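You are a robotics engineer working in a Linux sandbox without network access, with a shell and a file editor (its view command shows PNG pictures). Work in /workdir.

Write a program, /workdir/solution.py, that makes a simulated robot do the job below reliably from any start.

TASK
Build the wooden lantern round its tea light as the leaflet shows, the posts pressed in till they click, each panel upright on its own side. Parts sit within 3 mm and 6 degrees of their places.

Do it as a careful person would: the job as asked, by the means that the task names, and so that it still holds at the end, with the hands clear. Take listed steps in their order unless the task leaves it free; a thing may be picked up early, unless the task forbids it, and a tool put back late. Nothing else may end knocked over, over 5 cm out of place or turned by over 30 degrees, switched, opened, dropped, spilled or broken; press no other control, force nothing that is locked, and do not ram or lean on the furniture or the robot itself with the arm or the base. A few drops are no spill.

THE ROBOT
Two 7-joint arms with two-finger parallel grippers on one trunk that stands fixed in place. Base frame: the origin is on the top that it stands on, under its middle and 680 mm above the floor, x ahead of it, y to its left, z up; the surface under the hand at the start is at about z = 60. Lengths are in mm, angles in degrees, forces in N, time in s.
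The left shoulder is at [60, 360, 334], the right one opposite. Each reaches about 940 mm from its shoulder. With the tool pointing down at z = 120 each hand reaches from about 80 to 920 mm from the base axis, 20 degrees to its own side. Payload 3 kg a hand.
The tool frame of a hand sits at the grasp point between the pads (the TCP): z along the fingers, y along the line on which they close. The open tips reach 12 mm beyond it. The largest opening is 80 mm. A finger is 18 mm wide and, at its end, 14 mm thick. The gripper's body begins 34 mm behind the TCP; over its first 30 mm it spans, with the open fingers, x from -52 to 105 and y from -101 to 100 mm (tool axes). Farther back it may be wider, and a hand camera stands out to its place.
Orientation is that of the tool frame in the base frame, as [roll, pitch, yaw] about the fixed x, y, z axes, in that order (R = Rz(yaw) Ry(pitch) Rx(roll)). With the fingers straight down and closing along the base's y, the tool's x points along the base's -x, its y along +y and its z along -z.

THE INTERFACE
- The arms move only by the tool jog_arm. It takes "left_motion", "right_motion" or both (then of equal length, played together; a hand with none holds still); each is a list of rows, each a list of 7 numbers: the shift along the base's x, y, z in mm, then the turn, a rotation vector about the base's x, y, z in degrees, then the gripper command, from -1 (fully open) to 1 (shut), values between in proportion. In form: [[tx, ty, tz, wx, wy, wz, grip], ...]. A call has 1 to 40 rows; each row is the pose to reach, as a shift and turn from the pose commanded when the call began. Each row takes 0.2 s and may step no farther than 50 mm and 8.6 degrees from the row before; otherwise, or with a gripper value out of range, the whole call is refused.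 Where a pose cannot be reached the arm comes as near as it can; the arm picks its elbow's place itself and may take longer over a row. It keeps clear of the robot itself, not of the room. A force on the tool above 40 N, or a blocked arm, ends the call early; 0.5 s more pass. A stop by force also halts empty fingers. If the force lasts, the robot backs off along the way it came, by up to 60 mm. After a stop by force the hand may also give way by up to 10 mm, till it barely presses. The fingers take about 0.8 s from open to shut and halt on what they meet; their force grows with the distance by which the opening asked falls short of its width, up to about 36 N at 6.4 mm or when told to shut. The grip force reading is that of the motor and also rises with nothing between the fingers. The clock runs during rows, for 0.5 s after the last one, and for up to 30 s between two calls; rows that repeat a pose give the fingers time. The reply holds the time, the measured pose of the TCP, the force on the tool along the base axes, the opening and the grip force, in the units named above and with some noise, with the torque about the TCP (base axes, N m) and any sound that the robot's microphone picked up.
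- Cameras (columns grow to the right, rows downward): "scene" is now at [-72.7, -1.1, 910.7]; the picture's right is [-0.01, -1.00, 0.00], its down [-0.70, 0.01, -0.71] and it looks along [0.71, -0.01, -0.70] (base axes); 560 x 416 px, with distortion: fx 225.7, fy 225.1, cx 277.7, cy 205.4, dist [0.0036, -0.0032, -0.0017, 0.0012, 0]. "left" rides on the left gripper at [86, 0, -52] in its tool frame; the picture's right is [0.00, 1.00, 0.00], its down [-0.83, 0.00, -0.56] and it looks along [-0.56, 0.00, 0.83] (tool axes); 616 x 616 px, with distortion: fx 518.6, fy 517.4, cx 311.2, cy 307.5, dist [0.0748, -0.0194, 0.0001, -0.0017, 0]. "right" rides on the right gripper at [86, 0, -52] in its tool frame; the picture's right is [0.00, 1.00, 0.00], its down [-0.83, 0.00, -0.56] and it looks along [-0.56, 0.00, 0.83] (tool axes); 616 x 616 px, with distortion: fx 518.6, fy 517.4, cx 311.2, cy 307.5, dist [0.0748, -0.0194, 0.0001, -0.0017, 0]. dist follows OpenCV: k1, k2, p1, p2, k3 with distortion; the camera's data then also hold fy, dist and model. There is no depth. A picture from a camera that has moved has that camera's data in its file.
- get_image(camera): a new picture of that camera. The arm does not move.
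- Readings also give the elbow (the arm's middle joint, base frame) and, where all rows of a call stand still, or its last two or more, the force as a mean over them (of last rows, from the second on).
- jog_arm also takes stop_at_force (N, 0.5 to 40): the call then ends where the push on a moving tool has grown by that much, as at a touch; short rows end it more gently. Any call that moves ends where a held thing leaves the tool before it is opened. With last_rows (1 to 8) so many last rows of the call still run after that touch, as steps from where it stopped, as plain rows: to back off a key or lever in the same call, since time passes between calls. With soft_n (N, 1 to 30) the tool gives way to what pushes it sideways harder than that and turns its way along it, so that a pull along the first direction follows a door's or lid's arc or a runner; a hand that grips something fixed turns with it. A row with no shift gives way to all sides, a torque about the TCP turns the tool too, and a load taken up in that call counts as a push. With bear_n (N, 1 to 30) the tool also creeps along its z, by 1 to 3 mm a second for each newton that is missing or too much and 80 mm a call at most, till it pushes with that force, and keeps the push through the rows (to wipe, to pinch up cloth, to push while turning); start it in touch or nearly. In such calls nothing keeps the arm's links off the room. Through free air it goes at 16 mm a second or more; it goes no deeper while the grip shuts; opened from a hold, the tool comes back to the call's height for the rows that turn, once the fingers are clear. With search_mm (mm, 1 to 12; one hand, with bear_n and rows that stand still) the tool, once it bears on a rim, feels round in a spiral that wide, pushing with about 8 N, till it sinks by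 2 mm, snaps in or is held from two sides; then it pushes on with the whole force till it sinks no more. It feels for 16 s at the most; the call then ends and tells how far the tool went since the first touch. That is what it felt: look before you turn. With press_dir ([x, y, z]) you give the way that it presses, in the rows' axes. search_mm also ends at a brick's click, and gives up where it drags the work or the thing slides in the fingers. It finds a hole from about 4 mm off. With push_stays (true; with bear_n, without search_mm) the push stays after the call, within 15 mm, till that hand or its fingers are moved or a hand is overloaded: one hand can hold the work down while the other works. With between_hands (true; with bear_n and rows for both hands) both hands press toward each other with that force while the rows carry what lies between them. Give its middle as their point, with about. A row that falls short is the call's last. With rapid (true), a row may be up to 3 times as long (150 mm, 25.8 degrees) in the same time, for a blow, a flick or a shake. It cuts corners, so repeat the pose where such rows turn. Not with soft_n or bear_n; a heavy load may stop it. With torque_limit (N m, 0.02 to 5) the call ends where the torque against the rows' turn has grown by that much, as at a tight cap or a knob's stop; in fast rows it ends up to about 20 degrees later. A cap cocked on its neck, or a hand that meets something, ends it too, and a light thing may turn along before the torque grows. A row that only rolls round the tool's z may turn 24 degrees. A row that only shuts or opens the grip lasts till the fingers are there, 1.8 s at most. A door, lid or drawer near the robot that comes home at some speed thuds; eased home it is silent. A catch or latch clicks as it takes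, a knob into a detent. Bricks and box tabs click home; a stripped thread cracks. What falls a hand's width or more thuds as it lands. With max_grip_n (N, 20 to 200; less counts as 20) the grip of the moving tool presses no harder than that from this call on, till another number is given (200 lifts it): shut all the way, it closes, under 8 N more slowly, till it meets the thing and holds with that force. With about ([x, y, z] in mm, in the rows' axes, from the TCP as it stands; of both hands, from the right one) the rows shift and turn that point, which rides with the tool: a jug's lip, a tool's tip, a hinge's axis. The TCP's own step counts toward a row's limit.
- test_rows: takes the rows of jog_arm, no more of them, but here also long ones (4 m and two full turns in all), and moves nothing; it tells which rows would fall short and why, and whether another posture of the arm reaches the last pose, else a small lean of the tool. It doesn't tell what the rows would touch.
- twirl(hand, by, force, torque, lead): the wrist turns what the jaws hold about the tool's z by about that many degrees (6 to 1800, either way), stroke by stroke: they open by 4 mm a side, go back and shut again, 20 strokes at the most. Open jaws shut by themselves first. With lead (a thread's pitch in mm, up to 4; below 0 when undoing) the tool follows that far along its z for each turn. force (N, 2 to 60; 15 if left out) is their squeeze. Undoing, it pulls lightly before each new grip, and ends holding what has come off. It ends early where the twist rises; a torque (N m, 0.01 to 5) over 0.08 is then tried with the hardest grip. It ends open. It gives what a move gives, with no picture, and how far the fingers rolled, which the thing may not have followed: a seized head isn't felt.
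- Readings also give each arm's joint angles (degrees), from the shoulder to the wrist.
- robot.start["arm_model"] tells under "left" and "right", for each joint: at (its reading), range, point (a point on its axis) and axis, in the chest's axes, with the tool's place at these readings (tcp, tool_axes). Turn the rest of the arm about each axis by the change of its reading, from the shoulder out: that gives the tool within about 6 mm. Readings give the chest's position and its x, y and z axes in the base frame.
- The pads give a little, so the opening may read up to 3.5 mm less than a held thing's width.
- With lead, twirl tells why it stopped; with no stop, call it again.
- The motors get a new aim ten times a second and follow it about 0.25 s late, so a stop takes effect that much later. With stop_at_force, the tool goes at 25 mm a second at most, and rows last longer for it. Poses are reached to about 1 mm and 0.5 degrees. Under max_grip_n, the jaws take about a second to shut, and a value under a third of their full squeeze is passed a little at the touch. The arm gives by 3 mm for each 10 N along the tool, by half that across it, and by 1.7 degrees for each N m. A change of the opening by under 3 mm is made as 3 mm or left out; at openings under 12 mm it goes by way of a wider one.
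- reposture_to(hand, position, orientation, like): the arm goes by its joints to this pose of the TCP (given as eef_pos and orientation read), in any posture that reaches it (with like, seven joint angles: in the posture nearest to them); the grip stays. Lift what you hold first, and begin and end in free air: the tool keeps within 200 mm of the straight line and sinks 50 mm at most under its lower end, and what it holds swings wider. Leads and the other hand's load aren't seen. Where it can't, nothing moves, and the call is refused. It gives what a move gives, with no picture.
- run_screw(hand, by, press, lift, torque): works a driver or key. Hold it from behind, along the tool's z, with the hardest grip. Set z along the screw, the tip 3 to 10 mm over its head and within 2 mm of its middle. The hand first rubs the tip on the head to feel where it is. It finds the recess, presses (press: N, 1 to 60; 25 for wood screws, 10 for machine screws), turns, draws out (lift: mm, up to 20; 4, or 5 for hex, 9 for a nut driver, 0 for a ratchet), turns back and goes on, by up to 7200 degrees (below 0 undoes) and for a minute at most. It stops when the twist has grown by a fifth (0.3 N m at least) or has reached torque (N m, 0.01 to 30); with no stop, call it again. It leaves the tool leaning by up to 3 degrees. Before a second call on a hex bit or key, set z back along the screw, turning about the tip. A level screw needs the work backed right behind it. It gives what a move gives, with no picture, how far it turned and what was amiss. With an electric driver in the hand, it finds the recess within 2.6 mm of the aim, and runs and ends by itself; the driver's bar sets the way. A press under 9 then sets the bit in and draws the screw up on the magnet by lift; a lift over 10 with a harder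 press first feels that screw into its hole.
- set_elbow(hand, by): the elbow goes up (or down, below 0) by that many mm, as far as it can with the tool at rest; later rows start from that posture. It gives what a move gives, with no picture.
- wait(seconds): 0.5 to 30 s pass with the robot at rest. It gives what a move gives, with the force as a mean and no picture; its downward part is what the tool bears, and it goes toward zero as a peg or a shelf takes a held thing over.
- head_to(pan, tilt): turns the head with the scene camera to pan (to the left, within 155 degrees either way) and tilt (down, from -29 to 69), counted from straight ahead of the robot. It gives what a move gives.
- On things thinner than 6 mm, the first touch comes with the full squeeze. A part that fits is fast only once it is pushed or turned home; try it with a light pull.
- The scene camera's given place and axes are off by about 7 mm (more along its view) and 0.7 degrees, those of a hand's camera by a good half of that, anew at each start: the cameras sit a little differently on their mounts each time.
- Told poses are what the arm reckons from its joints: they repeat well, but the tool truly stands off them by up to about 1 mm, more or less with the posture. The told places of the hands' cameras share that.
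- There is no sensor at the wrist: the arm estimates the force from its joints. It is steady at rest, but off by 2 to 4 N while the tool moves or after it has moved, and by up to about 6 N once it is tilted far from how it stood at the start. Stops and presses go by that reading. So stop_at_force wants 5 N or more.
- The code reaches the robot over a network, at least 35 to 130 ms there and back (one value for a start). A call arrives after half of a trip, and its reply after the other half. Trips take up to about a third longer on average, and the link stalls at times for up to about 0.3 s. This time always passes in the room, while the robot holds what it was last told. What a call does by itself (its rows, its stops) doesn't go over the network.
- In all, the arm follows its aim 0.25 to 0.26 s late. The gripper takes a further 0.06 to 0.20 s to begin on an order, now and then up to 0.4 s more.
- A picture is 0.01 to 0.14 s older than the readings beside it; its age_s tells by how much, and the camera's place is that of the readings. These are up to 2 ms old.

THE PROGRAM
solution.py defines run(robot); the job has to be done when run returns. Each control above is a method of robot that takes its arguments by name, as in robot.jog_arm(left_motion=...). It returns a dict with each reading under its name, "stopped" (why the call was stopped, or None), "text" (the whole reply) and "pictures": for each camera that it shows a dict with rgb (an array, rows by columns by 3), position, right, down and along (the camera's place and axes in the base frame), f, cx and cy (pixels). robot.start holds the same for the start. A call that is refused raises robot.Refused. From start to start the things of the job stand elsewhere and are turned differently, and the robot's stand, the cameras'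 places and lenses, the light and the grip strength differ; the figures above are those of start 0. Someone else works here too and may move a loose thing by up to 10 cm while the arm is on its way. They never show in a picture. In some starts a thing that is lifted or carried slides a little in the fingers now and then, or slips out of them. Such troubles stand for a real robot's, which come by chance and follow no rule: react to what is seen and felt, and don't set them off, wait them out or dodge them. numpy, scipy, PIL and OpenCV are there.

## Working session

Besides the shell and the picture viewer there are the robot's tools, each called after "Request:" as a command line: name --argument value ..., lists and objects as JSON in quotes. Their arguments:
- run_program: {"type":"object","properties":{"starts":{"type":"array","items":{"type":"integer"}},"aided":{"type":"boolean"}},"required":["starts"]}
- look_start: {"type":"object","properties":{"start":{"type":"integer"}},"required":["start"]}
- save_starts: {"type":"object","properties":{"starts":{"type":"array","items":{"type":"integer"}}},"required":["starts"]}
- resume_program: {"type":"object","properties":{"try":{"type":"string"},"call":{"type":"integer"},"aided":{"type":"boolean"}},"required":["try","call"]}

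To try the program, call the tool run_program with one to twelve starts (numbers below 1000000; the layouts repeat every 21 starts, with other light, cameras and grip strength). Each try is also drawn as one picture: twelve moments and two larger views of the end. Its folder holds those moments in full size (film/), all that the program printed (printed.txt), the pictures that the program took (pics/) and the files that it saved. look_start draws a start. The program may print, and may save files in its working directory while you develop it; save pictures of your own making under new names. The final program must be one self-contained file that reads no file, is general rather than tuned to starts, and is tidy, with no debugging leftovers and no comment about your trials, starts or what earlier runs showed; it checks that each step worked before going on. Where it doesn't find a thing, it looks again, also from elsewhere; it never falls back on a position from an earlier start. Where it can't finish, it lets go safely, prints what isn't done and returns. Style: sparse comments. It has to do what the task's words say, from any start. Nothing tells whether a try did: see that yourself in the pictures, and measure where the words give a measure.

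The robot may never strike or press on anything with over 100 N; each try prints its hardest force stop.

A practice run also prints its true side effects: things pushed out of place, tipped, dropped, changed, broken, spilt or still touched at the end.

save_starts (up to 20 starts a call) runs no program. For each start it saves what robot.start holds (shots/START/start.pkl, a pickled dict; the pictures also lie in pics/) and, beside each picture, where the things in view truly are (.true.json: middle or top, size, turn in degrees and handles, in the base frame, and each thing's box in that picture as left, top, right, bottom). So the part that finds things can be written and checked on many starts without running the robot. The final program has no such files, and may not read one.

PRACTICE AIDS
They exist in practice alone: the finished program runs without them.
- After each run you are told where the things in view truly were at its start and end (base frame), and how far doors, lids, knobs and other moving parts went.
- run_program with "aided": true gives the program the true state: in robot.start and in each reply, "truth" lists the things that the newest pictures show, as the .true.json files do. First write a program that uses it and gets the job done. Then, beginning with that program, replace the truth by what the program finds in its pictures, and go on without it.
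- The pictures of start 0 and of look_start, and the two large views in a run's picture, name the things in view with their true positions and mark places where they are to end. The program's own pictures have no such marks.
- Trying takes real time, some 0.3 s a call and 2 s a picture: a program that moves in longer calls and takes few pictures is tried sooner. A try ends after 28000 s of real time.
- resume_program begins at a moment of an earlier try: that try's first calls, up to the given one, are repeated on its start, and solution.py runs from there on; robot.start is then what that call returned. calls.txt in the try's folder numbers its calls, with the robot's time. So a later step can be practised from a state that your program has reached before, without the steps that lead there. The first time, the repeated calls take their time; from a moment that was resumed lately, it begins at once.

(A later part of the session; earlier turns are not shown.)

```bash
cd /workdir && sed -n 1330,1705p solution.py
```

```text
Grip = collections.namedtuple("Grip", "pose width opening cost")
Handling = collections.namedtuple("Handling", "height width opening turns yaws tilts entry force")
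HANDLING = {
    "spot": Handling(16.5, 0, 0, 4, (0, 30, 60), (0, 15, 30, 45, 58), 0, FULL_SQUEEZE),  # pressed on with shut fingers
    "tea light": Handling(18.8, 37, 56, 12, (0,), (0, 10, 20, 28, 36), 4, 20),  # thin plastic
    "post": Handling(89, 18, 38, 4, (0,), (0, 10, 20, 30, 40), 8, FULL_SQUEEZE),
    "roof": Handling(24, 24, 46, 4, (0, 30, 60), (0, 12, 24), 8, FULL_SQUEEZE),
    **{name: Handling(82, 4, 24, 2, (0,), (0, 9, 18), 90, 30) for name in PANELS},
}
FLAT = turn(X * 90), turn(X * -90)
PANEL_RIM = np.vstack([lattice((-24, 0, 24), [0], (7, 82)), lattice((-29, 29), [0], (16, 45, 74))])
SPARE = {  # for fallen parts: points to hold, tool axes to swing round from, depths short of the points, width, opening
    "post": [(np.outer((20, 38, 56, 74, 89), Z), [DOWN], (0, 4, 8), 18, 34)],
    "tea light": [([Z * 8.5], [DOWN], (0, 4, 8, 12), 37, 54), ([Z * 20.5], [DOWN], [0], 37, 54),
                  ([[18, 0, 8.5]], FLAT, [0], 17, 30)],
    "roof": [([Z * 24], [DOWN], [0], 24, 46), (lattice([50], (-30, 0, 30), [3]), FLAT, [0], 6, 26)],
    **{name: [(np.outer((14, 30, 45, 60, 75), Z), [turn(Z * 90)], (3, 6, 8, 9, 10), 73, 80),
              (PANEL_RIM, [DOWN], [0], 4, 22)] for name in PANELS},
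}


def columns(grips):
    return Grip(*map(np.array, zip(*grips)))


@functools.cache
def turnings(kind):
    n = HANDLING[kind].turns
    return np.array([pose(yaw=360 * k / n) for k in range(n)])


@functools.cache
def working_grips(kind):
    """Tool poses in the part's frame from above; on low things the lower corner of the fingertips keeps its height."""
    how, grips = HANDLING[kind], []
    for yaw, tilt in itertools.product(how.yaws, sorted({sign * tilt for tilt in how.tilts for sign in (1, -1)})):
        axes = turn(Z * yaw) @ DOWN @ turn(Y * tilt)
        rise = (np.abs(axes[2]) @ [9.5, 0, 11.5] - 11.5) * (how.height < 20)
        grips.append(Grip(pose(Z * (how.height + rise), axes=axes), how.width, how.opening, 0.0))
    return grips


@functools.cache
def all_grips(kind, spare):
    grips = list(working_grips(kind))
    for points, frames, backs, width, opening in SPARE[kind] if spare else ():
        for point, axes, pitch, back in itertools.product(points, frames, range(0, 360, 15), backs):
            T = pose(point, axes=axes @ turn(Y * pitch)) @ pose(-Z * back)
            if not Thing("hand", T, hand_shape(opening)).holds(SHAPES[kind].cloud, 2).any():
                grips.append(Grip(T, width, opening, 2 + back / 3))
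    return [grip._replace(pose=turning @ grip.pose) for grip in grips for turning in turnings(kind)]


def swept(opening):
    """The room that a hand takes up while it comes or goes along its fingers."""
    return hand_shape(round(opening)).boxes + [0, 0, -35, 0, 0, 35]


def separation(T, boxes, others):
    """The least gap between some boxes and others that stand in each of the poses T."""
    own, theirs = np.broadcast_to(np.eye(3), (len(T), 3, 3)), T[:, :3, :3].transpose(0, 2, 1)
    axes = np.concatenate([own, theirs, np.cross(own[:, :, None], theirs[:, None]).reshape(-1, 9, 3)], 1)
    axes /= norm(axes, axis=2, keepdims=True) + 1e-6
    local = axes @ T[:, :3, :3]
    apart = (axes @ boxes[:, :3].T)[..., None] - (local @ others[:, :3].T + axes @ T[:, :3, 3:])[:, :, None]
    extent = (np.abs(axes) @ boxes[:, 3:].T)[..., None] + (np.abs(local) @ others[:, 3:].T)[:, :, None]
    return (np.abs(apart) - extent).max(1).min((1, 2))


def crowding(held, takers):
    """What it costs to take a part by each of some grips while the other hand holds it."""
    gaps = np.zeros(len(takers.cost))
    for opening in set(takers.opening):
        alike = takers.opening == opening
        gaps[alike] = separation(inv(held.pose) @ takers.pose[alike], swept(min(held.width + 15, 80)), swept(opening))
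    return np.where(gaps > 8, 8 * ramp(gaps, 30, 8) ** 2, np.inf)


# ---------------------------------------------------------------- planning the steps

SEATS = {
    "tea light": [pose(Z * RECESS_FLOOR)],
    "post": [pose([*corner, BASE_TOP - TENON]) for corner in CORNERS],
    "roof": [pose(Z * (BASE_TOP - TENON + POST_BODY_TOP))],
    **{name: [pose(turn(Z * a) @ [PITCH, 0, BASE_TOP], a + 90) for a in (0, 90, 180, 270)] for name in PANELS},
}
STEPS = ("tea light", *["post"] * 4, *PANELS, "roof")
SIDE_FROM_FIR = {"fir": 0, "house": 1, "heart": 2, "star": 3}  # as in the leaflet: anticlockwise, seen from above
STANDOFF, HAND_OVER_COST = 110.0, 10.0

Plan = collections.namedtuple("Plan", "cost arm thing grip q seat")


def tools_at(kind, poses, grips):
    """The tool's pose for each grip, each pose of the part and each of its turnings."""
    return np.array(poses)[:, None] @ turnings(kind) @ columns(grips).pose[:, None, None]


def approach(goals):
    return [goals @ pose(-Z * back) for back in (STANDOFF, 45, 0)]


def slant(tools):
    return np.degrees(np.arccos(np.clip(-tools[..., 2, 2], -1, 1)))


def hover_height(kind):
    """How high above its seat a part arrives."""
    return max(HANDLING[kind].entry + 35, 130 - SEATS[kind][0][2, 3])


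def argmin(cost):
    return np.unravel_index(cost.argmin(), cost.shape)


def cheapest(plans):
    """The best of the plans that can be carried out, if there is one."""
    return min((plan for plan in plans if plan and np.isfinite(plan.cost)), key=lambda plan: plan.cost, default=None)


def turned_grip(kind, index, turning):
    grip = working_grips(kind)[index]
    return grip._replace(pose=turnings(kind)[turning] @ grip.pose)


def held_by(arm):
    return Grip(inv(arm.grip), arm.hold, arm.hold + 15, 0.0)


class Planner:
    def __init__(self, world, arms, lantern):
        self.world, self.arms, self.lantern = world, arms, lantern
        self.fitted, self.setbacks, self.rng = [], 0, np.random.default_rng(0)
        kit = np.vstack([thing.cloud for thing in world.but() if abs(thing.at[1]) < AREA[1][1]])
        self.table = lattice(*(np.arange(values.min() + 40, values.max() - 39, 15) for values in kit.T[:2]), [world.z])

    @property
    def todo(self):
        return STEPS[len(self.fitted):]

    def varied(self, cost):
        """After setbacks, other ways than the cheapest get their turn."""
        return cost + self.rng.random(cost.shape) * min(max(self.setbacks - 1, 0), 5)

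    def pick_costs(self, arm, things):
        kind = things[0].kind
        goals = tools_at(kind, [thing.T for thing in things], working_grips(kind))
        cost, q = arm.obstacles().stations(approach(goals) + [shifted(goals, Z * 50)], HANDLING[kind].opening)
        return cost + slant(goals) / 16, q

    def place_costs(self, arm, kind, seats, grips, *left_out):
        goals = tools_at(kind, seats, grips)
        path = [shifted(goals, Z * f * hover_height(kind)) for f in (1, 0.4, 0)]
        cost, q = arm.obstacles(*left_out).stations(path, np.minimum(columns(grips).width + 15, 80)[:, None, None])
        return cost + slant(goals) / 16, q

    def open_seats(self, kind):
        sides = dict(self.fitted)
        if kind in PANELS and "fir" in sides:
            return [(sides["fir"] + SIDE_FROM_FIR[kind]) % 4]
        return [k for k in range(len(SEATS[kind])) if (kind, k) not in self.fitted]

    def seat_poses(self, kind):
        return [self.lantern.T @ SEATS[kind][k] for k in self.open_seats(kind)]

    def outlook(self, sites):
        """What the steps to come would cost, for each site of the lantern and each side that the fir may take."""
        total = np.zeros((len(sites), 4))
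        for kind in dict.fromkeys(self.todo):
            things, indices = self.world.all(kind), self.open_seats(kind)
            seats = [site @ SEATS[kind][k] for site in sites for k in indices]
            cost = np.full(len(seats), 100.0 if kind == self.todo[0] else 20.0)
            for arm in self.arms if things else ():
                picks = self.pick_costs(arm, things)[0].min((1, 2))
                usable = picks < min(picks.min() + 6, np.inf)
                if usable.any():
                    grips = list(itertools.compress(working_grips(kind), usable))
                    places = self.place_costs(arm, kind, seats, grips, self.lantern, *things)[0]
                    cost = np.minimum(cost, (picks[usable, None] + places.min(2)).min(0))
            cost = cost.reshape(len(sites), -1)
            if kind in PANELS and len(indices) == 4:
                total += np.roll(cost, -SIDE_FROM_FIR[kind], 1)
            else:
                total += cost.sum(1, keepdims=True)
        return total

    def next_seats(self):
        kind = self.todo[0]
        return [self.outlook([self.lantern.T])[0].argmin()] if kind == "fir" else self.open_seats(kind)

    def plan_fetch(self):
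        """The best way to fetch the next part; of several seats, the most awkward one is filled first."""
        kind, indices = self.todo[0], self.next_seats()
        things, grips = self.world.all(kind), working_grips(kind)
        seats, plans = [self.lantern.T @ SEATS[kind][k] for k in indices], collections.defaultdict(list)
        for arm in self.arms:
            picks, q = self.pick_costs(arm, things)
            picks = self.varied(picks + np.abs(q - arm.q).max(3) / 400)
            places = self.place_costs(arm, kind, seats, grips, *things[:kind != "post"])[0].min(2)
            for index, place in zip(indices, places.T):
                cost = picks + place[:, None, None]
                g, t, s = argmin(cost)
                plans[index].append(Plan(cost.min(), arm, things[t], turned_grip(kind, g, s), q[g, t, s], index))
        return max(filter(None, map(cheapest, plans.values())), key=lambda plan: plan.cost, default=None)

    def takeovers(self, arm, thing, held, depth):
        """The grips by which the other hand may take a part, and what each costs for each way that it is held."""
        takers = [grip for grip in all_grips(thing.kind, depth > 1) if grip.cost < 3.1]
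        onward = columns(takers).cost + self.onward(arm.other, thing, takers, depth - 1)
        return takers, HAND_OVER_COST + onward + [crowding(grip, columns(takers)) for grip in held]

    def onward(self, arm, thing, held, depth):
        """For each way of holding a part: the cost of seating it, with up to `depth` hand-overs."""
        cost, upright = np.full(len(held), np.inf), slant(columns(held).pose) < 62
        if upright.any():
            grips = list(itertools.compress(held, upright))
            cost[upright] = self.place_costs(arm, thing.kind, self.seat_poses(thing.kind), grips, thing)[0].min((1, 2))
        return np.minimum(cost, self.takeovers(arm, thing, held, depth)[1].min(1)) if depth else cost

    def plan_rescue(self, thing):
        """The best way to take up a fallen part so that it can be brought to its seat."""
        grips = [grip for grip in all_grips(thing.kind, True) if slant(thing.T @ grip.pose) < 62]
        goals, picks = thing.T @ columns(grips).pose, []
        for arm in self.arms:
            cost, q = arm.obstacles().stations(approach(goals), columns(grips).opening)
            picks.append((arm, self.varied(cost + columns(grips).cost + slant(goals) / 16), q))
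        best = None
        for depth, (arm, cost, q) in itertools.product((1, 2), picks):
            usable = cost.argsort()[:min(150, np.isfinite(cost).sum())]
            if len(usable) and (not best or best.cost > depth * HAND_OVER_COST * (depth > 1) + 8):
                total = cost[usable] + self.onward(arm, thing, [grips[k] for k in usable], depth)
                k = usable[total.argmin()]
                best = cheapest([best, Plan(total.min(), arm, thing, grips[k], q[k], None)])
        return best

    def plan_hand_over(self, giver):
        """The posture in which to offer the part, and the other hand's plan for taking it."""
        thing, taker, rng, options = giver.load, giver.other, self.rng, []
        takers, cost = self.takeovers(giver, thing, [giver_grip := held_by(giver)], 1)
        if not np.isfinite(cost.min()):
            takers, cost = self.takeovers(giver, thing, [giver_grip], 2)
        cost, room = self.varied(cost[0]), giver.obstacles()
        for k in cost.argsort()[:min(4, np.isfinite(cost).sum())]:
            axes = Rotation.random(3000, random_state=rng).as_matrix()
            axes = axes[(giver.side * axes[:, 1] @ (giver_grip.pose[:3, 2] - takers[k].pose[:3, 2])).argsort()[:300]]
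            spots = rng.uniform([280, -200, self.world.z + 150], [680, 200, self.world.z + 420], (len(axes), 3))
            parts = np.array([pose(spot, axes=R) for spot, R in zip(spots, axes)]) @ pose(-thing.shape.middle)
            give, give_q = room.stations([parts @ giver_grip.pose @ pose(-Z * back) for back in (0, 70)], giver.width)
            take, take_q = taker.obstacles().stations(approach(parts @ takers[k].pose), takers[k].opening)
            total = cost[k] + give + take + (spots[:, 2] - self.world.z) / 80
            total += 20 * ramp(room.tree.query(spots)[0], 130, 70)
            options += [(total[n], give_q[n], take_q[n], takers[k]) for n in np.nonzero(np.isfinite(total))[0]]
        for total, give_q, take_q, grip in sorted(options, key=lambda option: option[0])[:60]:
            goal = giver.chain.forward(give_q[None]) @ giver.grip @ grip.pose
            postures = np.vstack([take_q, taker.chain.solve(goal, take_q[None])[0]])
            if Obstacles(taker, [], give_q).from_arm(postures).min() > 25:
                return give_q, Plan(total, taker, thing, grip, take_q, None)
        raise Blocked(f"the {thing.kind} cannot be handed over")

    def clutter(self, left_out):
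        """The points of each other thing on the table."""
        feet = [circle(MAST[0, 3])] + [circle(130, arm.chain.shoulder[:2]) for arm in self.arms]
        return [thing.cloud for thing in self.world.but(left_out)] + [level(foot, self.world.z) for foot in feet]

    def free_spots(self, thing):
        room = cKDTree(np.vstack(self.clutter(thing))[:, :2]).query(self.table[:, :2])[0]
        return self.table[np.argsort(-room)[:60:5]]

    def points_round(self, thing):
        """A grid on the table that starts at a thing's middle."""
        at, steps = thing.middle[:2], lattice(*[range(-315, 316, 15)] * 2, [0])[:, :2]
        points = at + steps[norm(steps, axis=1).argsort()[:1400]]
        bounds = np.vstack([self.table[:, :2], at - 31, at + 31])
        return points[((points > bounds.min(0)) & (points < bounds.max(0))).all(1)]

    def sites(self, thing, spins, apart, shunned=None, winding=False):
        """Places that a thing can slide straight to, well within reach and away from what is shunned.

        With `winding`, they need only lie on the way to such places."""
        here, others = thing.T, self.clutter(thing)
        cloud, firsts = np.vstack(others), np.cumsum([0, *map(len, others[:-1])])
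        tall = np.vstack([MAST[:1, :3], cloud[cloud[:, 2] > self.world.z + 100]])
        sideways, lowest = np.abs(here[2, :3]).argsort()[:2], thing.cloud[:, 2].min()
        beneath = (cloud[:, 2] < lowest + 2) & (lowest > self.world.z + 8)
        points = self.points_round(thing)
        reach = np.array([norm(points - arm.chain.shoulder[:2], axis=1) for arm in self.arms])
        strain = 3 * (ramp(reach, 560, 900) + ramp(reach, 400, 150)) + norm(points - points[0], axis=1) / 1000
        strain += ramp(cdist(points, tall[::5, :2]).min(1), 240, 80)
        if shunned is not None:
            strain += 3 * ramp(cdist(points, shunned[::5, :2]).min(1), 240, 40)

        def room(T):
            gaps = np.abs(apply(inv(T), cloud) - thing.shape.middle) - np.ptp(thing.shape.cloud, axis=0) / 2
            return np.minimum.reduceat(gaps[:, sideways].max(1) + 999 * beneath, firsts)

        def clear(site):
            way = offset(here, site)
            return all((room(nudged(here, way * f)) > needed).all() for f in np.linspace(1, 0.05, 20))

        spins = spins if thing is self.lantern and len(self.fitted) > 1 else (0,)  # turning it needs a post to hold
        sites, needed, rankings = [], np.minimum(8, room(here) - 1), np.vstack([strain.max(0), strain])
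        if winding:
            free = np.array([(room(shifted(here, [*step, 0])) > needed).all() for step in points - points[0]])
            hops = cdist(points, points)
            hops *= (hops < 35) & free & free[:, None]
            rankings = dijkstra(hops, indices=(rankings + np.isinf(dijkstra(hops, indices=0)) * 99).argmin(1))
            rankings[rankings > rankings[:, :1] - 20] = np.inf
        for spin, ranking in itertools.product(spins, rankings):
            chosen = []
            for point in points[ranking.argsort()[:np.isfinite(ranking).sum()]]:
                site = nudged(here, [*(point - points[0]), 0, 0, 0, spin])
                if all(norm(offset(site, other)) > apart for other in sites + chosen) and clear(site):
                    chosen.append(site)
                    if len(chosen) == (2 if len(spins) > 1 else 4):
                        break
            sites += chosen
        return sites

    def plan_moving(self, thing, handles, sites):
        """How to hold or press on one of the handles so as to slide the thing to the first site that allows it."""
        kind = handles[0].kind
        goals = tools_at(kind, [handle.T for handle in handles], working_grips(kind))
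        picks = [self.pick_costs(arm, handles) for arm in self.arms]
        for site in sites:
            way, plans = offset(thing.T, site), []
            for arm, (cost, q) in zip(self.arms, picks):
                best = np.unravel_index(cost.argsort(None)[:200], cost.shape)
                path = [nudged(thing.T, way * f) @ inv(thing.T) @ goals[best] for f in (0.25, 0.5, 0.75, 1)]
                path = [*approach(goals[best]), *path, shifted(path[-1], Z * 60)]
                total = self.varied(cost[best] + arm.obstacles(thing).stations(path, HANDLING[kind].opening)[0])
                g, t, s = np.array(best)[:, total.argmin()]
                plans.append(Plan(total.min(), arm, handles[t], turned_grip(kind, g, s), q[g, t, s], site))
            if cheapest(plans):
                return cheapest(plans)
        return None

    def handles(self, thing):
        """Where to hold the lantern by its newest parts, or else the spots to press on."""
        if thing is self.lantern and self.fitted:
            return [Thing(kind, thing.T @ SEATS[kind][k]) for kind, k in self.fitted if kind == self.fitted[-1][0]]
        points = level(circle(40, n=8), BASE_TOP) if thing is self.lantern else SPARE[thing.kind][-1][0]
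        points = np.unique(np.vstack([apply(thing.T @ pose(yaw=a), points) for a in (0, 180)]).round(), axis=0)
        near = cdist(points[:, :2], thing.cloud[:, :2]) < 13
        return [Thing("spot", pose([*point[:2], thing.cloud[under, 2].max()])) for point, under in zip(points, near)]

    def plan_slide(self):
        """How to slide the lantern to a site that makes the steps to come easier."""
        lantern = self.lantern
        sites = [lantern.T] + self.sites(lantern, (0, -22, 22, -45, 45), 20)
        outlook = self.outlook(sites).min(1)
        better = [sites[k] for k in outlook.argsort() if outlook[k] < outlook[0] - 3]
        return better and self.plan_moving(lantern, self.handles(lantern), better)

    def plan_room(self, part):
        """What to slide, the fallen part or the lantern, and how, so that the part can be taken up."""
        def helps(thing, site):
            before = thing.T, part.T
            self.world.put(thing, site)
            plan = self.plan_rescue(part)
            thing.T, part.T = before
            return plan

        options = [(self.lantern, self.sites(self.lantern, (0, -45, 45, -90, 90), 60, part.cloud))]
        first_steps, clutter = collections.deque(options), np.vstack(self.clutter(part))
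        if part.kind != "roof" or not 35 < lean_of(part.T) < 90:  # a leaning roof would topple onto its knob
            options.insert(0, (part, self.sites(part, (), 45, clutter)))
            first_steps.append((part, self.sites(part, (), 30, clutter, winding=True) + options[0][1]))
        rounds = [(True, option) for option in options]
        if all(thing.fallen for thing in self.world.all(part.kind)):
            first_steps.rotate(self.setbacks)
            rounds += [(False, option) for option in first_steps]
        for at_once, (thing, sites) in rounds:
            useful = (site for site in sites
                      if norm(offset(thing.T, site)) > 20 and (not at_once or helps(thing, site)))
            if plan := self.plan_moving(thing, self.handles(thing), useful):
```

Request:
run_program --starts '[243,244,245,246,247,248,249,250,251,252,253,254]'

```text
start 243: the program ran to its end; ended at 871 s after 563 calls; force stops 0; side effects: none; picture: runs/033_start243/film.png
truly, at the start (base frame, mm): lantern base middle [269.0, -97.0, 6.0], turned 19.0 degrees; battery tea light middle [436.0, -100.0, 18.0], turned -171.0 degrees; fir panel middle [419.0, -192.0, 49.0], turned -81.0 degrees; house panel middle [435.0, -294.0, 49.0], turned -81.0 degrees; star panel middle [368.0, 197.0, 49.0], turned -60.0 degrees; heart panel middle [420.0, 107.0, 49.0], turned -60.0 degrees; lantern roof middle [265.0, -317.0, 17.0], turned -121.0 degrees; corner post middle [166.0, 178.0, 58.0], turned -92.0 degrees; corner post middle [226.0, 176.0, 58.0], turned -92.0 degrees; corner post middle [163.0, 118.0, 58.0], turned -92.0 degrees; corner post middle [223.0, 116.0, 58.0], turned -92.0 degrees; leaflet middle [614.0, -60.0, 133.0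], turned -90.0 degrees; panel holder middle [427.0, -243.0, 11.0], turned -81.0 degrees; panel holder middle [394.0, 152.0, 11.0], turned -60.0 degrees; letter t type middle [355.0, 360.0, 12.0], turned -97.0 degrees; brass heart middle [367.0, 420.0, 12.0], turned -86.0 degrees
truly, at the end (base frame, mm): lantern base middle [269.0, -96.0, 6.0], turned 19.0 degrees; fir panel middle [230.0, -110.0, 57.0], turned -71.0 degrees; house panel middle [283.0, -136.0, 57.0], turned -161.0 degrees; lantern roof middle [269.0, -96.0, 119.0], turned 109.0 degrees; corner post middle [295.0, -42.0, 57.0], turned -71.0 degrees; corner post middle [215.0, -70.0, 57.0], turned -71.0 degrees; corner post middle [322.0, -122.0, 57.0], turned -71.0 degrees; corner post middle [243.0, -149.0, 57.0], turned 19.0 degrees; leaflet middle [544.0, 600.0, 133.0], turned -90.0 degrees
Setback: the tea light slipped out of the fingers.
The lantern is built.

start 244: the program ran to its end; ended at 660 s after 489 calls; force stops 0; side effects: none; picture: runs/033_start244/film.png
truly, at the start (base frame, mm): lantern base middle [171.0, -4.0, 6.0], turned -178.0 degrees; battery tea light middle [293.0, -83.0, 18.0], turned 10.0 degrees; fir panel middle [441.0, -253.0, 49.0], turned -92.0 degrees; house panel middle [438.0, -357.0, 49.0], turned -92.0 degrees; star panel middle [411.0, 118.0, 49.0], turned -117.0 degrees; heart panel middle [363.0, 26.0, 49.0], turned -117.0 degrees; lantern roof middle [215.0, -214.0, 17.0], turned 123.0 degrees; corner post middle [198.0, 214.0, 58.0], turned -95.0 degrees; corner post middle [258.0, 209.0, 58.0], turned -95.0 degrees; corner post middle [193.0, 154.0, 58.0], turned -95.0 degrees; corner post middle [253.0,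 149.0, 58.0], turned -95.0 degrees; leaflet middle [590.0, -9.0, 133.0], turned -91.0 degrees; letter t type middle [355.0, 360.0, 12.0], turned -97.0 degrees; panel holder middle [387.0, 72.0, 11.0], turned -117.0 degrees; panel holder middle [440.0, -305.0, 11.0], turned -92.0 degrees; brass heart middle [367.0, 420.0, 12.0], turned -86.0 degrees
truly, at the end (base frame, mm): lantern base middle [246.0, -4.0, 6.0], turned -176.0 degrees; heart panel middle [204.0, -7.0, 57.0], turned -86.0 degrees; lantern roof middle [246.0, -4.0, 119.0], turned -176.0 degrees; corner post middle [285.0, 41.0, 57.0], turned -86.0 degrees; corner post middle [290.0, -43.0, 57.0], turned -87.0 degrees; corner post middle [201.0, 36.0, 57.0], turned -177.0 degrees; corner post middle [206.0, -48.0, 57.0], turned 3.0 degrees; leaflet middle [544.0, 600.0, 133.0], turned -90.0 degrees
The lantern is built.

start 245: the program ran to its end; ended at 621 s after 461 calls; force stops 0; side effects: none; picture: runs/033_start245/film.png
truly, at the start (base frame, mm): lantern base middle [338.0, -58.0, 6.0], turned 176.0 degrees; battery tea light middle [130.0, -29.0, 18.0], turned -132.0 degrees; fir panel middle [445.0, -196.0, 49.0], turned -90.0 degrees; house panel middle [445.0, -300.0, 49.0], turned -90.0 degrees; star panel middle [379.0, 193.0, 49.0], turned -111.0 degrees; heart panel middle [342.0, 95.0, 49.0], turned -111.0 degrees; lantern roof middle [232.0, -268.0, 17.0], turned -25.0 degrees; corner post middle [132.0, 121.0, 58.0], turned -74.0 degrees; corner post middle [189.0, 137.0, 58.0], turned -74.0 degrees; corner post middle [148.0, 63.0, 58.0], turned -74.0 degrees; corner post middle [206.0, 79.0, 58.0], turned -74.0 degrees; panel holder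 middle [445.0, -248.0, 11.0], turned -90.0 degrees; leaflet middle [594.0, -88.0, 133.0], turned -91.0 degrees; panel holder middle [360.0, 144.0, 11.0], turned -111.0 degrees; letter t type middle [355.0, 360.0, 12.0], turned -97.0 degrees; brass heart middle [367.0, 420.0, 12.0], turned -86.0 degrees
truly, at the end (base frame, mm): lantern base middle [335.0, -59.0, 6.0], turned 176.0 degrees; fir panel middle [294.0, -56.0, 57.0], turned -94.0 degrees; heart panel middle [377.0, -62.0, 57.0], turned -94.0 degrees; lantern roof middle [335.0, -59.0, 119.0], turned -94.0 degrees; corner post middle [297.0, -14.0, 57.0], turned -94.0 degrees; corner post middle [290.0, -97.0, 57.0], turned -4.0 degrees; corner post middle [380.0, -20.0, 57.0], turned -94.0 degrees; corner post middle [374.0, -104.0, 57.0], turned -94.0 degrees; leaflet middle [544.0, 600.0, 133.0], turned -90.0 degrees
The lantern is built.

start 246: the program ran to its end; ended at 666 s after 504 calls; force stops 0; side effects: none; picture: runs/033_start246/film.png
truly, at the start (base frame, mm): lantern base middle [859.0, -31.0, 66.0], turned 79.0 degrees; battery tea light middle [725.0, -9.0, 78.0], turned -178.0 degrees; fir panel middle [638.0, 79.0, 109.0], turned 95.0 degrees; house panel middle [628.0, 182.0, 109.0], turned 95.0 degrees; star panel middle [669.0, -223.0, 109.0], turned 105.0 degrees; heart panel middle [642.0, -122.0, 109.0], turned 105.0 degrees; lantern roof middle [814.0, 223.0, 77.0], turned 179.0 degrees; corner post middle [844.0, -232.0, 118.0], turned 91.0 degrees; corner post middle [784.0, -234.0, 118.0], turned 91.0 degrees; corner post middle [842.0, -172.0, 118.0], turned 91.0 degrees; corner post middle [782.0, -174.0, 118.0], turned 91.0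 degrees; leaflet middle [461.0, 8.0, 193.0], turned 89.0 degrees; panel holder middle [633.0, 131.0, 71.0], turned 95.0 degrees; panel holder middle [656.0, -172.0, 71.0], turned 105.0 degrees; letter t type middle [695.0, -410.0, 72.0], turned 83.0 degrees; brass heart middle [683.0, -470.0, 72.0], turned 94.0 degrees
truly, at the end (base frame, mm): lantern base middle [756.0, -44.0, 66.0], turned 82.0 degrees; heart panel middle [715.0, -38.0, 117.0], turned 82.0 degrees; lantern roof middle [756.0, -45.0, 179.0], turned 172.0 degrees; corner post middle [721.0, 3.0, 117.0], turned 82.0 degrees; corner post middle [792.0, -92.0, 117.0], turned 82.0 degrees; corner post middle [709.0, -80.0, 117.0], turned 82.0 degrees; corner post middle [804.0, -9.0, 117.0], turned 82.0 degrees; leaflet middle [506.0, -650.0, 193.0], turned 90.0 degrees
The lantern is built.

start 247: the program ran to its end; ended at 698 s after 494 calls; force stops 0; side effects: none; picture: runs/033_start247/film.png
truly, at the start (base frame, mm): lantern base middle [149.0, -5.0, 6.0], turned -127.0 degrees; battery tea light middle [221.0, -365.0, 18.0], turned -21.0 degrees; fir panel middle [443.0, -127.0, 49.0], turned -93.0 degrees; house panel middle [437.0, -231.0, 49.0], turned -93.0 degrees; star panel middle [378.0, 141.0, 49.0], turned -100.0 degrees; heart panel middle [360.0, 39.0, 49.0], turned -100.0 degrees; lantern roof middle [199.0, -209.0, 17.0], turned 7.0 degrees; corner post middle [204.0, 203.0, 58.0], turned -87.0 degrees; corner post middle [264.0, 207.0, 58.0], turned -87.0 degrees; corner post middle [207.0, 144.0, 58.0], turned -87.0 degrees; corner post middle [267.0, 147.0, 58.0], turned -87.0 degrees; panel holder middle [440.0, -179.0, 11.0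], turned -93.0 degrees; leaflet middle [596.0, -1.0, 133.0], turned -89.0 degrees; panel holder middle [369.0, 90.0, 11.0], turned -100.0 degrees; letter t type middle [355.0, 360.0, 12.0], turned -97.0 degrees; brass heart middle [367.0, 420.0, 12.0], turned -86.0 degrees
truly, at the end (base frame, mm): lantern base middle [240.0, 23.0, 6.0], turned -131.0 degrees; fir panel middle [213.0, -9.0, 57.0], turned -41.0 degrees; house panel middle [272.0, -5.0, 57.0], turned -131.0 degrees; star panel middle [207.0, 50.0, 57.0], turned -131.0 degrees; lantern roof middle [239.0, 23.0, 119.0], turned -41.0 degrees; corner post middle [235.0, 82.0, 57.0], turned 49.0 degrees; corner post middle [299.0, 27.0, 57.0], turned -131.0 degrees; corner post middle [244.0, -36.0, 57.0], turned -41.0 degrees; corner post middle [181.0, 19.0, 57.0], turned -41.0 degrees; leaflet middle [544.0, 600.0, 133.0], turned -90.0 degrees
The lantern is built.

start 248: the program ran to its end; ended at 298 s after 130 calls; force stops 0; side effects: none; picture: runs/033_start248/film.png
truly, at the start (base frame, mm): lantern base middle [856.0, 55.0, 66.0], turned 142.0 degrees; battery tea light middle [644.0, 31.0, 78.0], turned 56.0 degrees; fir panel middle [631.0, 144.0, 109.0], turned 86.0 degrees; house panel middle [638.0, 248.0, 109.0], turned 86.0 degrees; star panel middle [632.0, -233.0, 109.0], turned 91.0 degrees; heart panel middle [630.0, -129.0, 109.0], turned 91.0 degrees; lantern roof middle [835.0, 289.0, 77.0], turned -99.0 degrees; corner post middle [787.0, -173.0, 118.0], turned 106.0 degrees; corner post middle [730.0, -191.0, 118.0], turned 106.0 degrees; corner post middle [770.0, -116.0, 118.0], turned 106.0 degrees; corner post middle [713.0,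 -133.0, 118.0], turned 106.0 degrees; leaflet middle [469.0, 12.0, 193.0], turned 93.0 degrees; panel holder middle [634.0, 196.0, 71.0], turned 86.0 degrees; panel holder middle [631.0, -181.0, 71.0], turned 91.0 degrees; post holder middle [750.0, -153.0, 71.0], turned 106.0 degrees; letter t type middle [695.0, -410.0, 72.0], turned 83.0 degrees
truly, at the end (base frame, mm): lantern base middle [682.0, -3.0, 66.0], turned 148.0 degrees; battery tea light middle [602.0, 49.0, 78.0], turned 56.0 degrees; fir panel middle [631.0, 144.0, 109.0], turned 86.0 degrees; house panel middle [638.0, 248.0, 109.0], turned 86.0 degrees; star panel middle [632.0, -233.0, 109.0], turned 91.0 degrees; heart panel middle [630.0, -129.0, 109.0], turned 91.0 degrees; lantern roof middle [835.0, 289.0, 77.0], turned -99.0 degrees; corner post middle [787.0, -173.0, 118.0], turned 106.0 degrees; corner post middle [730.0, -191.0, 118.0], turned 106.0 degrees; corner post middle [770.0, -116.0, 118.0], turned 106.0 degrees; corner post middle [713.0, -133.0, 118.0], turned 106.0 degrees; leaflet middle [506.0, -650.0, 193.0], turned 90.0 degrees
Setback: the tea light is not where it was.
Setback: neither arm can fit the tea light.
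Setback: neither arm can fit the tea light.
Setback: neither arm can fit the tea light.
Setback: neither arm can fit the tea light.
Setback: neither arm can fit the tea light.
Setback: neither arm can fit the tea light.
Setback: neither arm can fit the tea light.
Setback: neither arm can fit the tea light.
Setback: neither arm can fit the tea light.
Setback: neither arm can fit the tea light.
Setback: neither arm can fit the tea light.
Setback: neither arm can fit the tea light.
Setback: neither arm can fit the tea light.
Setback: neither arm can fit the tea light.
Setback: neither arm can fit the tea light.
Setback: neither arm can fit the tea light.
Setback: neither arm can fit the tea light.
Not done: tea light, post, post, post, post, fir, house, star, heart, roof.

start 249: the program ran to its end; ended at 916 s after 603 calls; force stops 0; side effects: none; picture: runs/033_start249/film.png
truly, at the start (base frame, mm): lantern base middle [155.0, -144.0, 6.0], turned 25.0 degrees; battery tea light middle [194.0, -7.0, 18.0], turned 120.0 degrees; fir panel middle [419.0, -231.0, 49.0], turned -96.0 degrees; house panel middle [408.0, -334.0, 49.0], turned -96.0 degrees; star panel middle [399.0, 94.0, 49.0], turned -119.0 degrees; heart panel middle [348.0, 3.0, 49.0], turned -119.0 degrees; lantern roof middle [271.0, -325.0, 17.0], turned -22.0 degrees; corner post middle [190.0, 203.0, 58.0], turned -127.0 degrees; corner post middle [238.0, 167.0, 58.0], turned -127.0 degrees; corner post middle [154.0, 155.0, 58.0], turned -127.0 degrees; corner post middle [202.0, 119.0, 58.0], turned -127.0 degrees; leaflet middle [592.0, -119.0, 133.0], turned -86.0 degrees; panel holder middle [414.0, -282.0, 11.0], turned -96.0 degrees; panel holder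 middle [374.0, 49.0, 11.0], turned -119.0 degrees
truly, at the end (base frame, mm): lantern base middle [229.0, -41.0, 6.0], turned 20.0 degrees; house panel middle [190.0, -56.0, 57.0], turned 110.0 degrees; lantern roof middle [229.0, -42.0, 119.0], turned 110.0 degrees; corner post middle [254.0, 13.0, 57.0], turned -160.0 degrees; corner post middle [203.0, -95.0, 57.0], turned -70.0 degrees; corner post middle [283.0, -66.0, 57.0], turned -69.0 degrees; corner post middle [175.0, -16.0, 57.0], turned -160.0 degrees; leaflet middle [544.0, 600.0, 133.0], turned -90.0 degrees
Setback: the post slipped out of the fingers.
Setback: the fir slipped out of the fingers.
The lantern is built.

start 250: the program ran to its end; ended at 668 s after 480 calls; force stops 0; side effects: none; picture: runs/033_start250/film.png
truly, at the start (base frame, mm): lantern base middle [196.0, -96.0, 6.0], turned -61.0 degrees; battery tea light middle [367.0, -149.0, 18.0], turned 1.0 degrees; fir panel middle [435.0, -257.0, 49.0], turned -88.0 degrees; house panel middle [439.0, -361.0, 49.0], turned -88.0 degrees; star panel middle [371.0, 215.0, 49.0], turned -75.0 degrees; heart panel middle [399.0, 114.0, 49.0], turned -75.0 degrees; lantern roof middle [281.0, -273.0, 17.0], turned -47.0 degrees; corner post middle [136.0, 120.0, 58.0], turned -53.0 degrees; corner post middle [184.0, 156.0, 58.0], turned -53.0 degrees; corner post middle [173.0, 72.0, 58.0], turned -53.0 degrees; corner post middle [220.0, 109.0, 58.0], turned -53.0 degrees; leaflet middle [600.0, -51.0, 133.0], turned -87.0 degrees; panel holder middle [385.0, 164.0, 11.0], turned -75.0 degrees; panel holder middle [437.0, -309.0, 11.0], turned -88.0 degrees; letter t type middle [355.0, 360.0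, 12.0], turned -97.0 degrees; brass heart middle [367.0, 420.0, 12.0], turned -86.0 degrees
truly, at the end (base frame, mm): lantern base middle [375.0, -54.0, 6.0], turned -64.0 degrees; fir panel middle [337.0, -72.0, 57.0], turned -64.0 degrees; star panel middle [356.0, -16.0, 57.0], turned -154.0 degrees; lantern roof middle [375.0, -54.0, 119.0], turned 26.0 degrees; corner post middle [431.0, -73.0, 57.0], turned 26.0 degrees; corner post middle [319.0, -35.0, 57.0], turned -64.0 degrees; corner post middle [394.0, 3.0, 57.0], turned -64.0 degrees; corner post middle [356.0, -110.0, 57.0], turned -64.0 degrees; leaflet middle [544.0, 600.0, 133.0], turned -90.0 degrees
The lantern is built.

start 251: the program ran to its end; ended at 839 s after 577 calls; force stops 1, the hardest at 40 N; side effects: none; picture: runs/033_start251/film.png
truly, at the start (base frame, mm): lantern base middle [851.0, -40.0, 66.0], turned 44.0 degrees; battery tea light middle [815.0, 112.0, 78.0], turned -16.0 degrees; fir panel middle [635.0, 216.0, 109.0], turned 101.0 degrees; house panel middle [615.0, 318.0, 109.0], turned 101.0 degrees; star panel middle [602.0, -190.0, 109.0], turned 89.0 degrees; heart panel middle [604.0, -86.0, 109.0], turned 89.0 degrees; lantern roof middle [831.0, 254.0, 77.0], turned 157.0 degrees; corner post middle [782.0, -239.0, 118.0], turned 86.0 degrees; corner post middle [722.0, -235.0, 118.0], turned 86.0 degrees; corner post middle [787.0, -179.0, 118.0], turned 86.0 degrees; corner post middle [727.0, -175.0, 118.0], turned 86.0 degrees; panel holder middle [625.0, 267.0, 71.0], turned 101.0 degrees; leaflet middle [448.0, 30.0, 193.0], turned 93.0 degrees; panel holder middle [603.0, -138.0, 71.0], turned 89.0 degrees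; letter t type middle [695.0, -410.0, 72.0], turned 83.0 degrees; brass heart middle [683.0, -470.0, 72.0], turned 94.0 degrees
truly, at the end (base frame, mm): lantern base middle [691.0, 5.0, 66.0], turned 46.0 degrees; house panel middle [661.0, 35.0, 117.0], turned 46.0 degrees; heart panel middle [662.0, -25.0, 117.0], turned 135.0 degrees; lantern roof middle [691.0, 5.0, 179.0], turned 136.0 degrees; corner post middle [691.0, -54.0, 117.0], turned 135.0 degrees; corner post middle [750.0, 6.0, 117.0], turned 46.0 degrees; corner post middle [631.0, 4.0, 117.0], turned 136.0 degrees; corner post middle [690.0, 65.0, 117.0], turned 135.0 degrees; leaflet middle [506.0, -650.0, 193.0], turned 90.0 degrees
Setback: the tea light slipped out of the fingers.
Setback: the post slipped out of the fingers.
The lantern is built.

start 252: the program ran to its end; ended at 2315 s after 1044 calls; force stops 0; side effects: none; picture: runs/033_start252/film.png
truly, at the start (base frame, mm): lantern base middle [876.0, 58.0, 66.0], turned 86.0 degrees; battery tea light middle [664.0, -14.0, 78.0], turned 26.0 degrees; fir panel middle [622.0, 153.0, 109.0], turned 96.0 degrees; house panel middle [612.0, 257.0, 109.0], turned 96.0 degrees; star panel middle [663.0, -257.0, 109.0], turned 111.0 degrees; heart panel middle [625.0, -160.0, 109.0], turned 111.0 degrees; lantern roof middle [841.0, 255.0, 77.0], turned -40.0 degrees; corner post middle [838.0, -247.0, 118.0], turned 93.0 degrees; corner post middle [778.0, -250.0, 118.0], turned 93.0 degrees; corner post middle [835.0, -187.0, 118.0], turned 93.0 degrees; corner post middle [775.0, -190.0, 118.0], turned 93.0 degrees; panel holder middle [644.0, -209.0, 71.0], turned 111.0 degrees; letter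 t type middle [695.0, -410.0, 72.0], turned 83.0 degrees; panel holder middle [617.0, 205.0, 71.0], turned 96.0 degrees; brass heart middle [683.0, -470.0, 72.0], turned 94.0 degrees; leaflet middle [456.0, -40.0, 193.0], turned 93.0 degrees
truly, at the end (base frame, mm): lantern base middle [704.0, 26.0, 66.0], turned 77.0 degrees; battery tea light middle [910.0, -55.0, 78.0], turned 84.0 degrees; fir panel middle [622.0, 153.0, 109.0], turned 96.0 degrees; house panel middle [612.0, 257.0, 109.0], turned 96.0 degrees; star panel middle [663.0, -257.0, 109.0], turned 111.0 degrees; heart panel middle [625.0, -160.0, 109.0], turned 111.0 degrees; lantern roof middle [841.0, 255.0, 77.0], turned -40.0 degrees; corner post middle [838.0, -247.0, 118.0], turned 93.0 degrees; corner post middle [778.0, -250.0, 118.0], turned 93.0 degrees; corner post middle [835.0, -187.0, 118.0], turned 93.0 degrees; corner post middle [775.0, -190.0, 118.0], turned 93.0 degrees; leaflet middle [506.0, -650.0, 193.0], turned 90.0 degrees
Setback: the tea light slipped out of the fingers.
Not done: tea light, post, post, post, post, fir, house, star, heart, roof.

start 253: the program ran to its end; ended at 678 s after 505 calls; force stops 0; side effects: none; picture: runs/033_start253/film.png
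truly, at the start (base frame, mm): lantern base middle [176.0, -39.0, 6.0], turned 126.0 degrees; battery tea light middle [409.0, -81.0, 18.0], turned -34.0 degrees; fir panel middle [457.0, -185.0, 49.0], turned -95.0 degrees; house panel middle [447.0, -289.0, 49.0], turned -95.0 degrees; star panel middle [380.0, 178.0, 49.0], turned -74.0 degrees; heart panel middle [409.0, 78.0, 49.0], turned -74.0 degrees; lantern roof middle [228.0, -218.0, 17.0], turned -103.0 degrees; corner post middle [177.0, 159.0, 58.0], turned -68.0 degrees; corner post middle [233.0, 182.0, 58.0], turned -68.0 degrees; corner post middle [200.0, 104.0, 58.0], turned -68.0 degrees; corner post middle [255.0, 126.0, 58.0], turned -68.0 degrees; panel holder middle [452.0, -237.0, 11.0], turned -95.0 degrees; leaflet middle [614.0, -60.0, 133.0], turned -90.0 degrees; panel holder middle [394.0, 128.0, 11.0], turned -74.0 degrees; letter t type middle [355.0, 360.0, 12.0], turned -97.0 degrees; brass heart middle [367.0, 420.0, 12.0], turned -86.0 degrees
truly, at the end (base frame, mm): lantern base middle [383.0, -89.0, 6.0], turned 127.0 degrees; fir panel middle [349.0, -114.0, 57.0], turned -53.0 degrees; star panel middle [357.0, -55.0, 57.0], turned -144.0 degrees; lantern roof middle [383.0, -89.0, 119.0], turned -53.0 degrees; corner post middle [391.0, -30.0, 57.0], turned -143.0 degrees; corner post middle [374.0, -148.0, 57.0], turned -54.0 degrees; corner post middle [441.0, -97.0, 57.0], turned -143.0 degrees; corner post middle [324.0, -80.0, 57.0], turned -53.0 degrees; leaflet middle [544.0, 600.0, 133.0], turned -90.0 degrees
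The lantern is built.

start 254: the program ran to its end; ended at 681 s after 489 calls; force stops 0; side effects: none; picture: runs/033_start254/film.png
truly, at the start (base frame, mm): lantern base middle [776.0, 89.0, 66.0], turned -64.0 degrees; battery tea light middle [641.0, 2.0, 78.0], turned -134.0 degrees; fir panel middle [624.0, 174.0, 109.0], turned 98.0 degrees; house panel middle [610.0, 278.0, 109.0], turned 98.0 degrees; star panel middle [601.0, -218.0, 109.0], turned 87.0 degrees; heart panel middle [607.0, -114.0, 109.0], turned 87.0 degrees; lantern roof middle [832.0, 257.0, 77.0], turned -157.0 degrees; corner post middle [802.0, -242.0, 118.0], turned 103.0 degrees; corner post middle [744.0, -255.0, 118.0], turned 103.0 degrees; corner post middle [789.0, -183.0, 118.0], turned 103.0 degrees; corner post middle [730.0, -197.0, 118.0], turned 103.0 degrees; leaflet middle [506.0, -650.0, 193.0], turned 90.0 degrees; foiled travel journal middle [485.0, -940.0, 67.0], turned 94.0 degrees; panel holder middle [617.0, 226.0, 71.0], turned 98.0 degrees; leaflet middle [436.0, 10.0, 193.0], turned 90.0 degrees; letter a type middle [683.0, -590.0, 72.0], turned 99.0 degrees
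truly, at the end (base frame, mm): lantern base middle [630.0, 27.0, 66.0], turned -65.0 degrees; house panel middle [612.0, 65.0, 117.0], turned 25.0 degrees; heart panel middle [592.0, 9.0, 117.0], turned 115.0 degrees; lantern roof middle [630.0, 26.0, 179.0], turned -155.0 degrees; corner post middle [610.0, -29.0, 117.0], turned 115.0 degrees; corner post middle [574.0, 47.0, 117.0], turned 115.0 degrees; corner post middle [686.0, 6.0, 117.0], turned 116.0 degrees; corner post middle [650.0, 83.0, 117.0], turned 115.0 degrees; leaflet middle [506.0, -650.0, 193.0], turned 90.0 degrees
The lantern is built.
```

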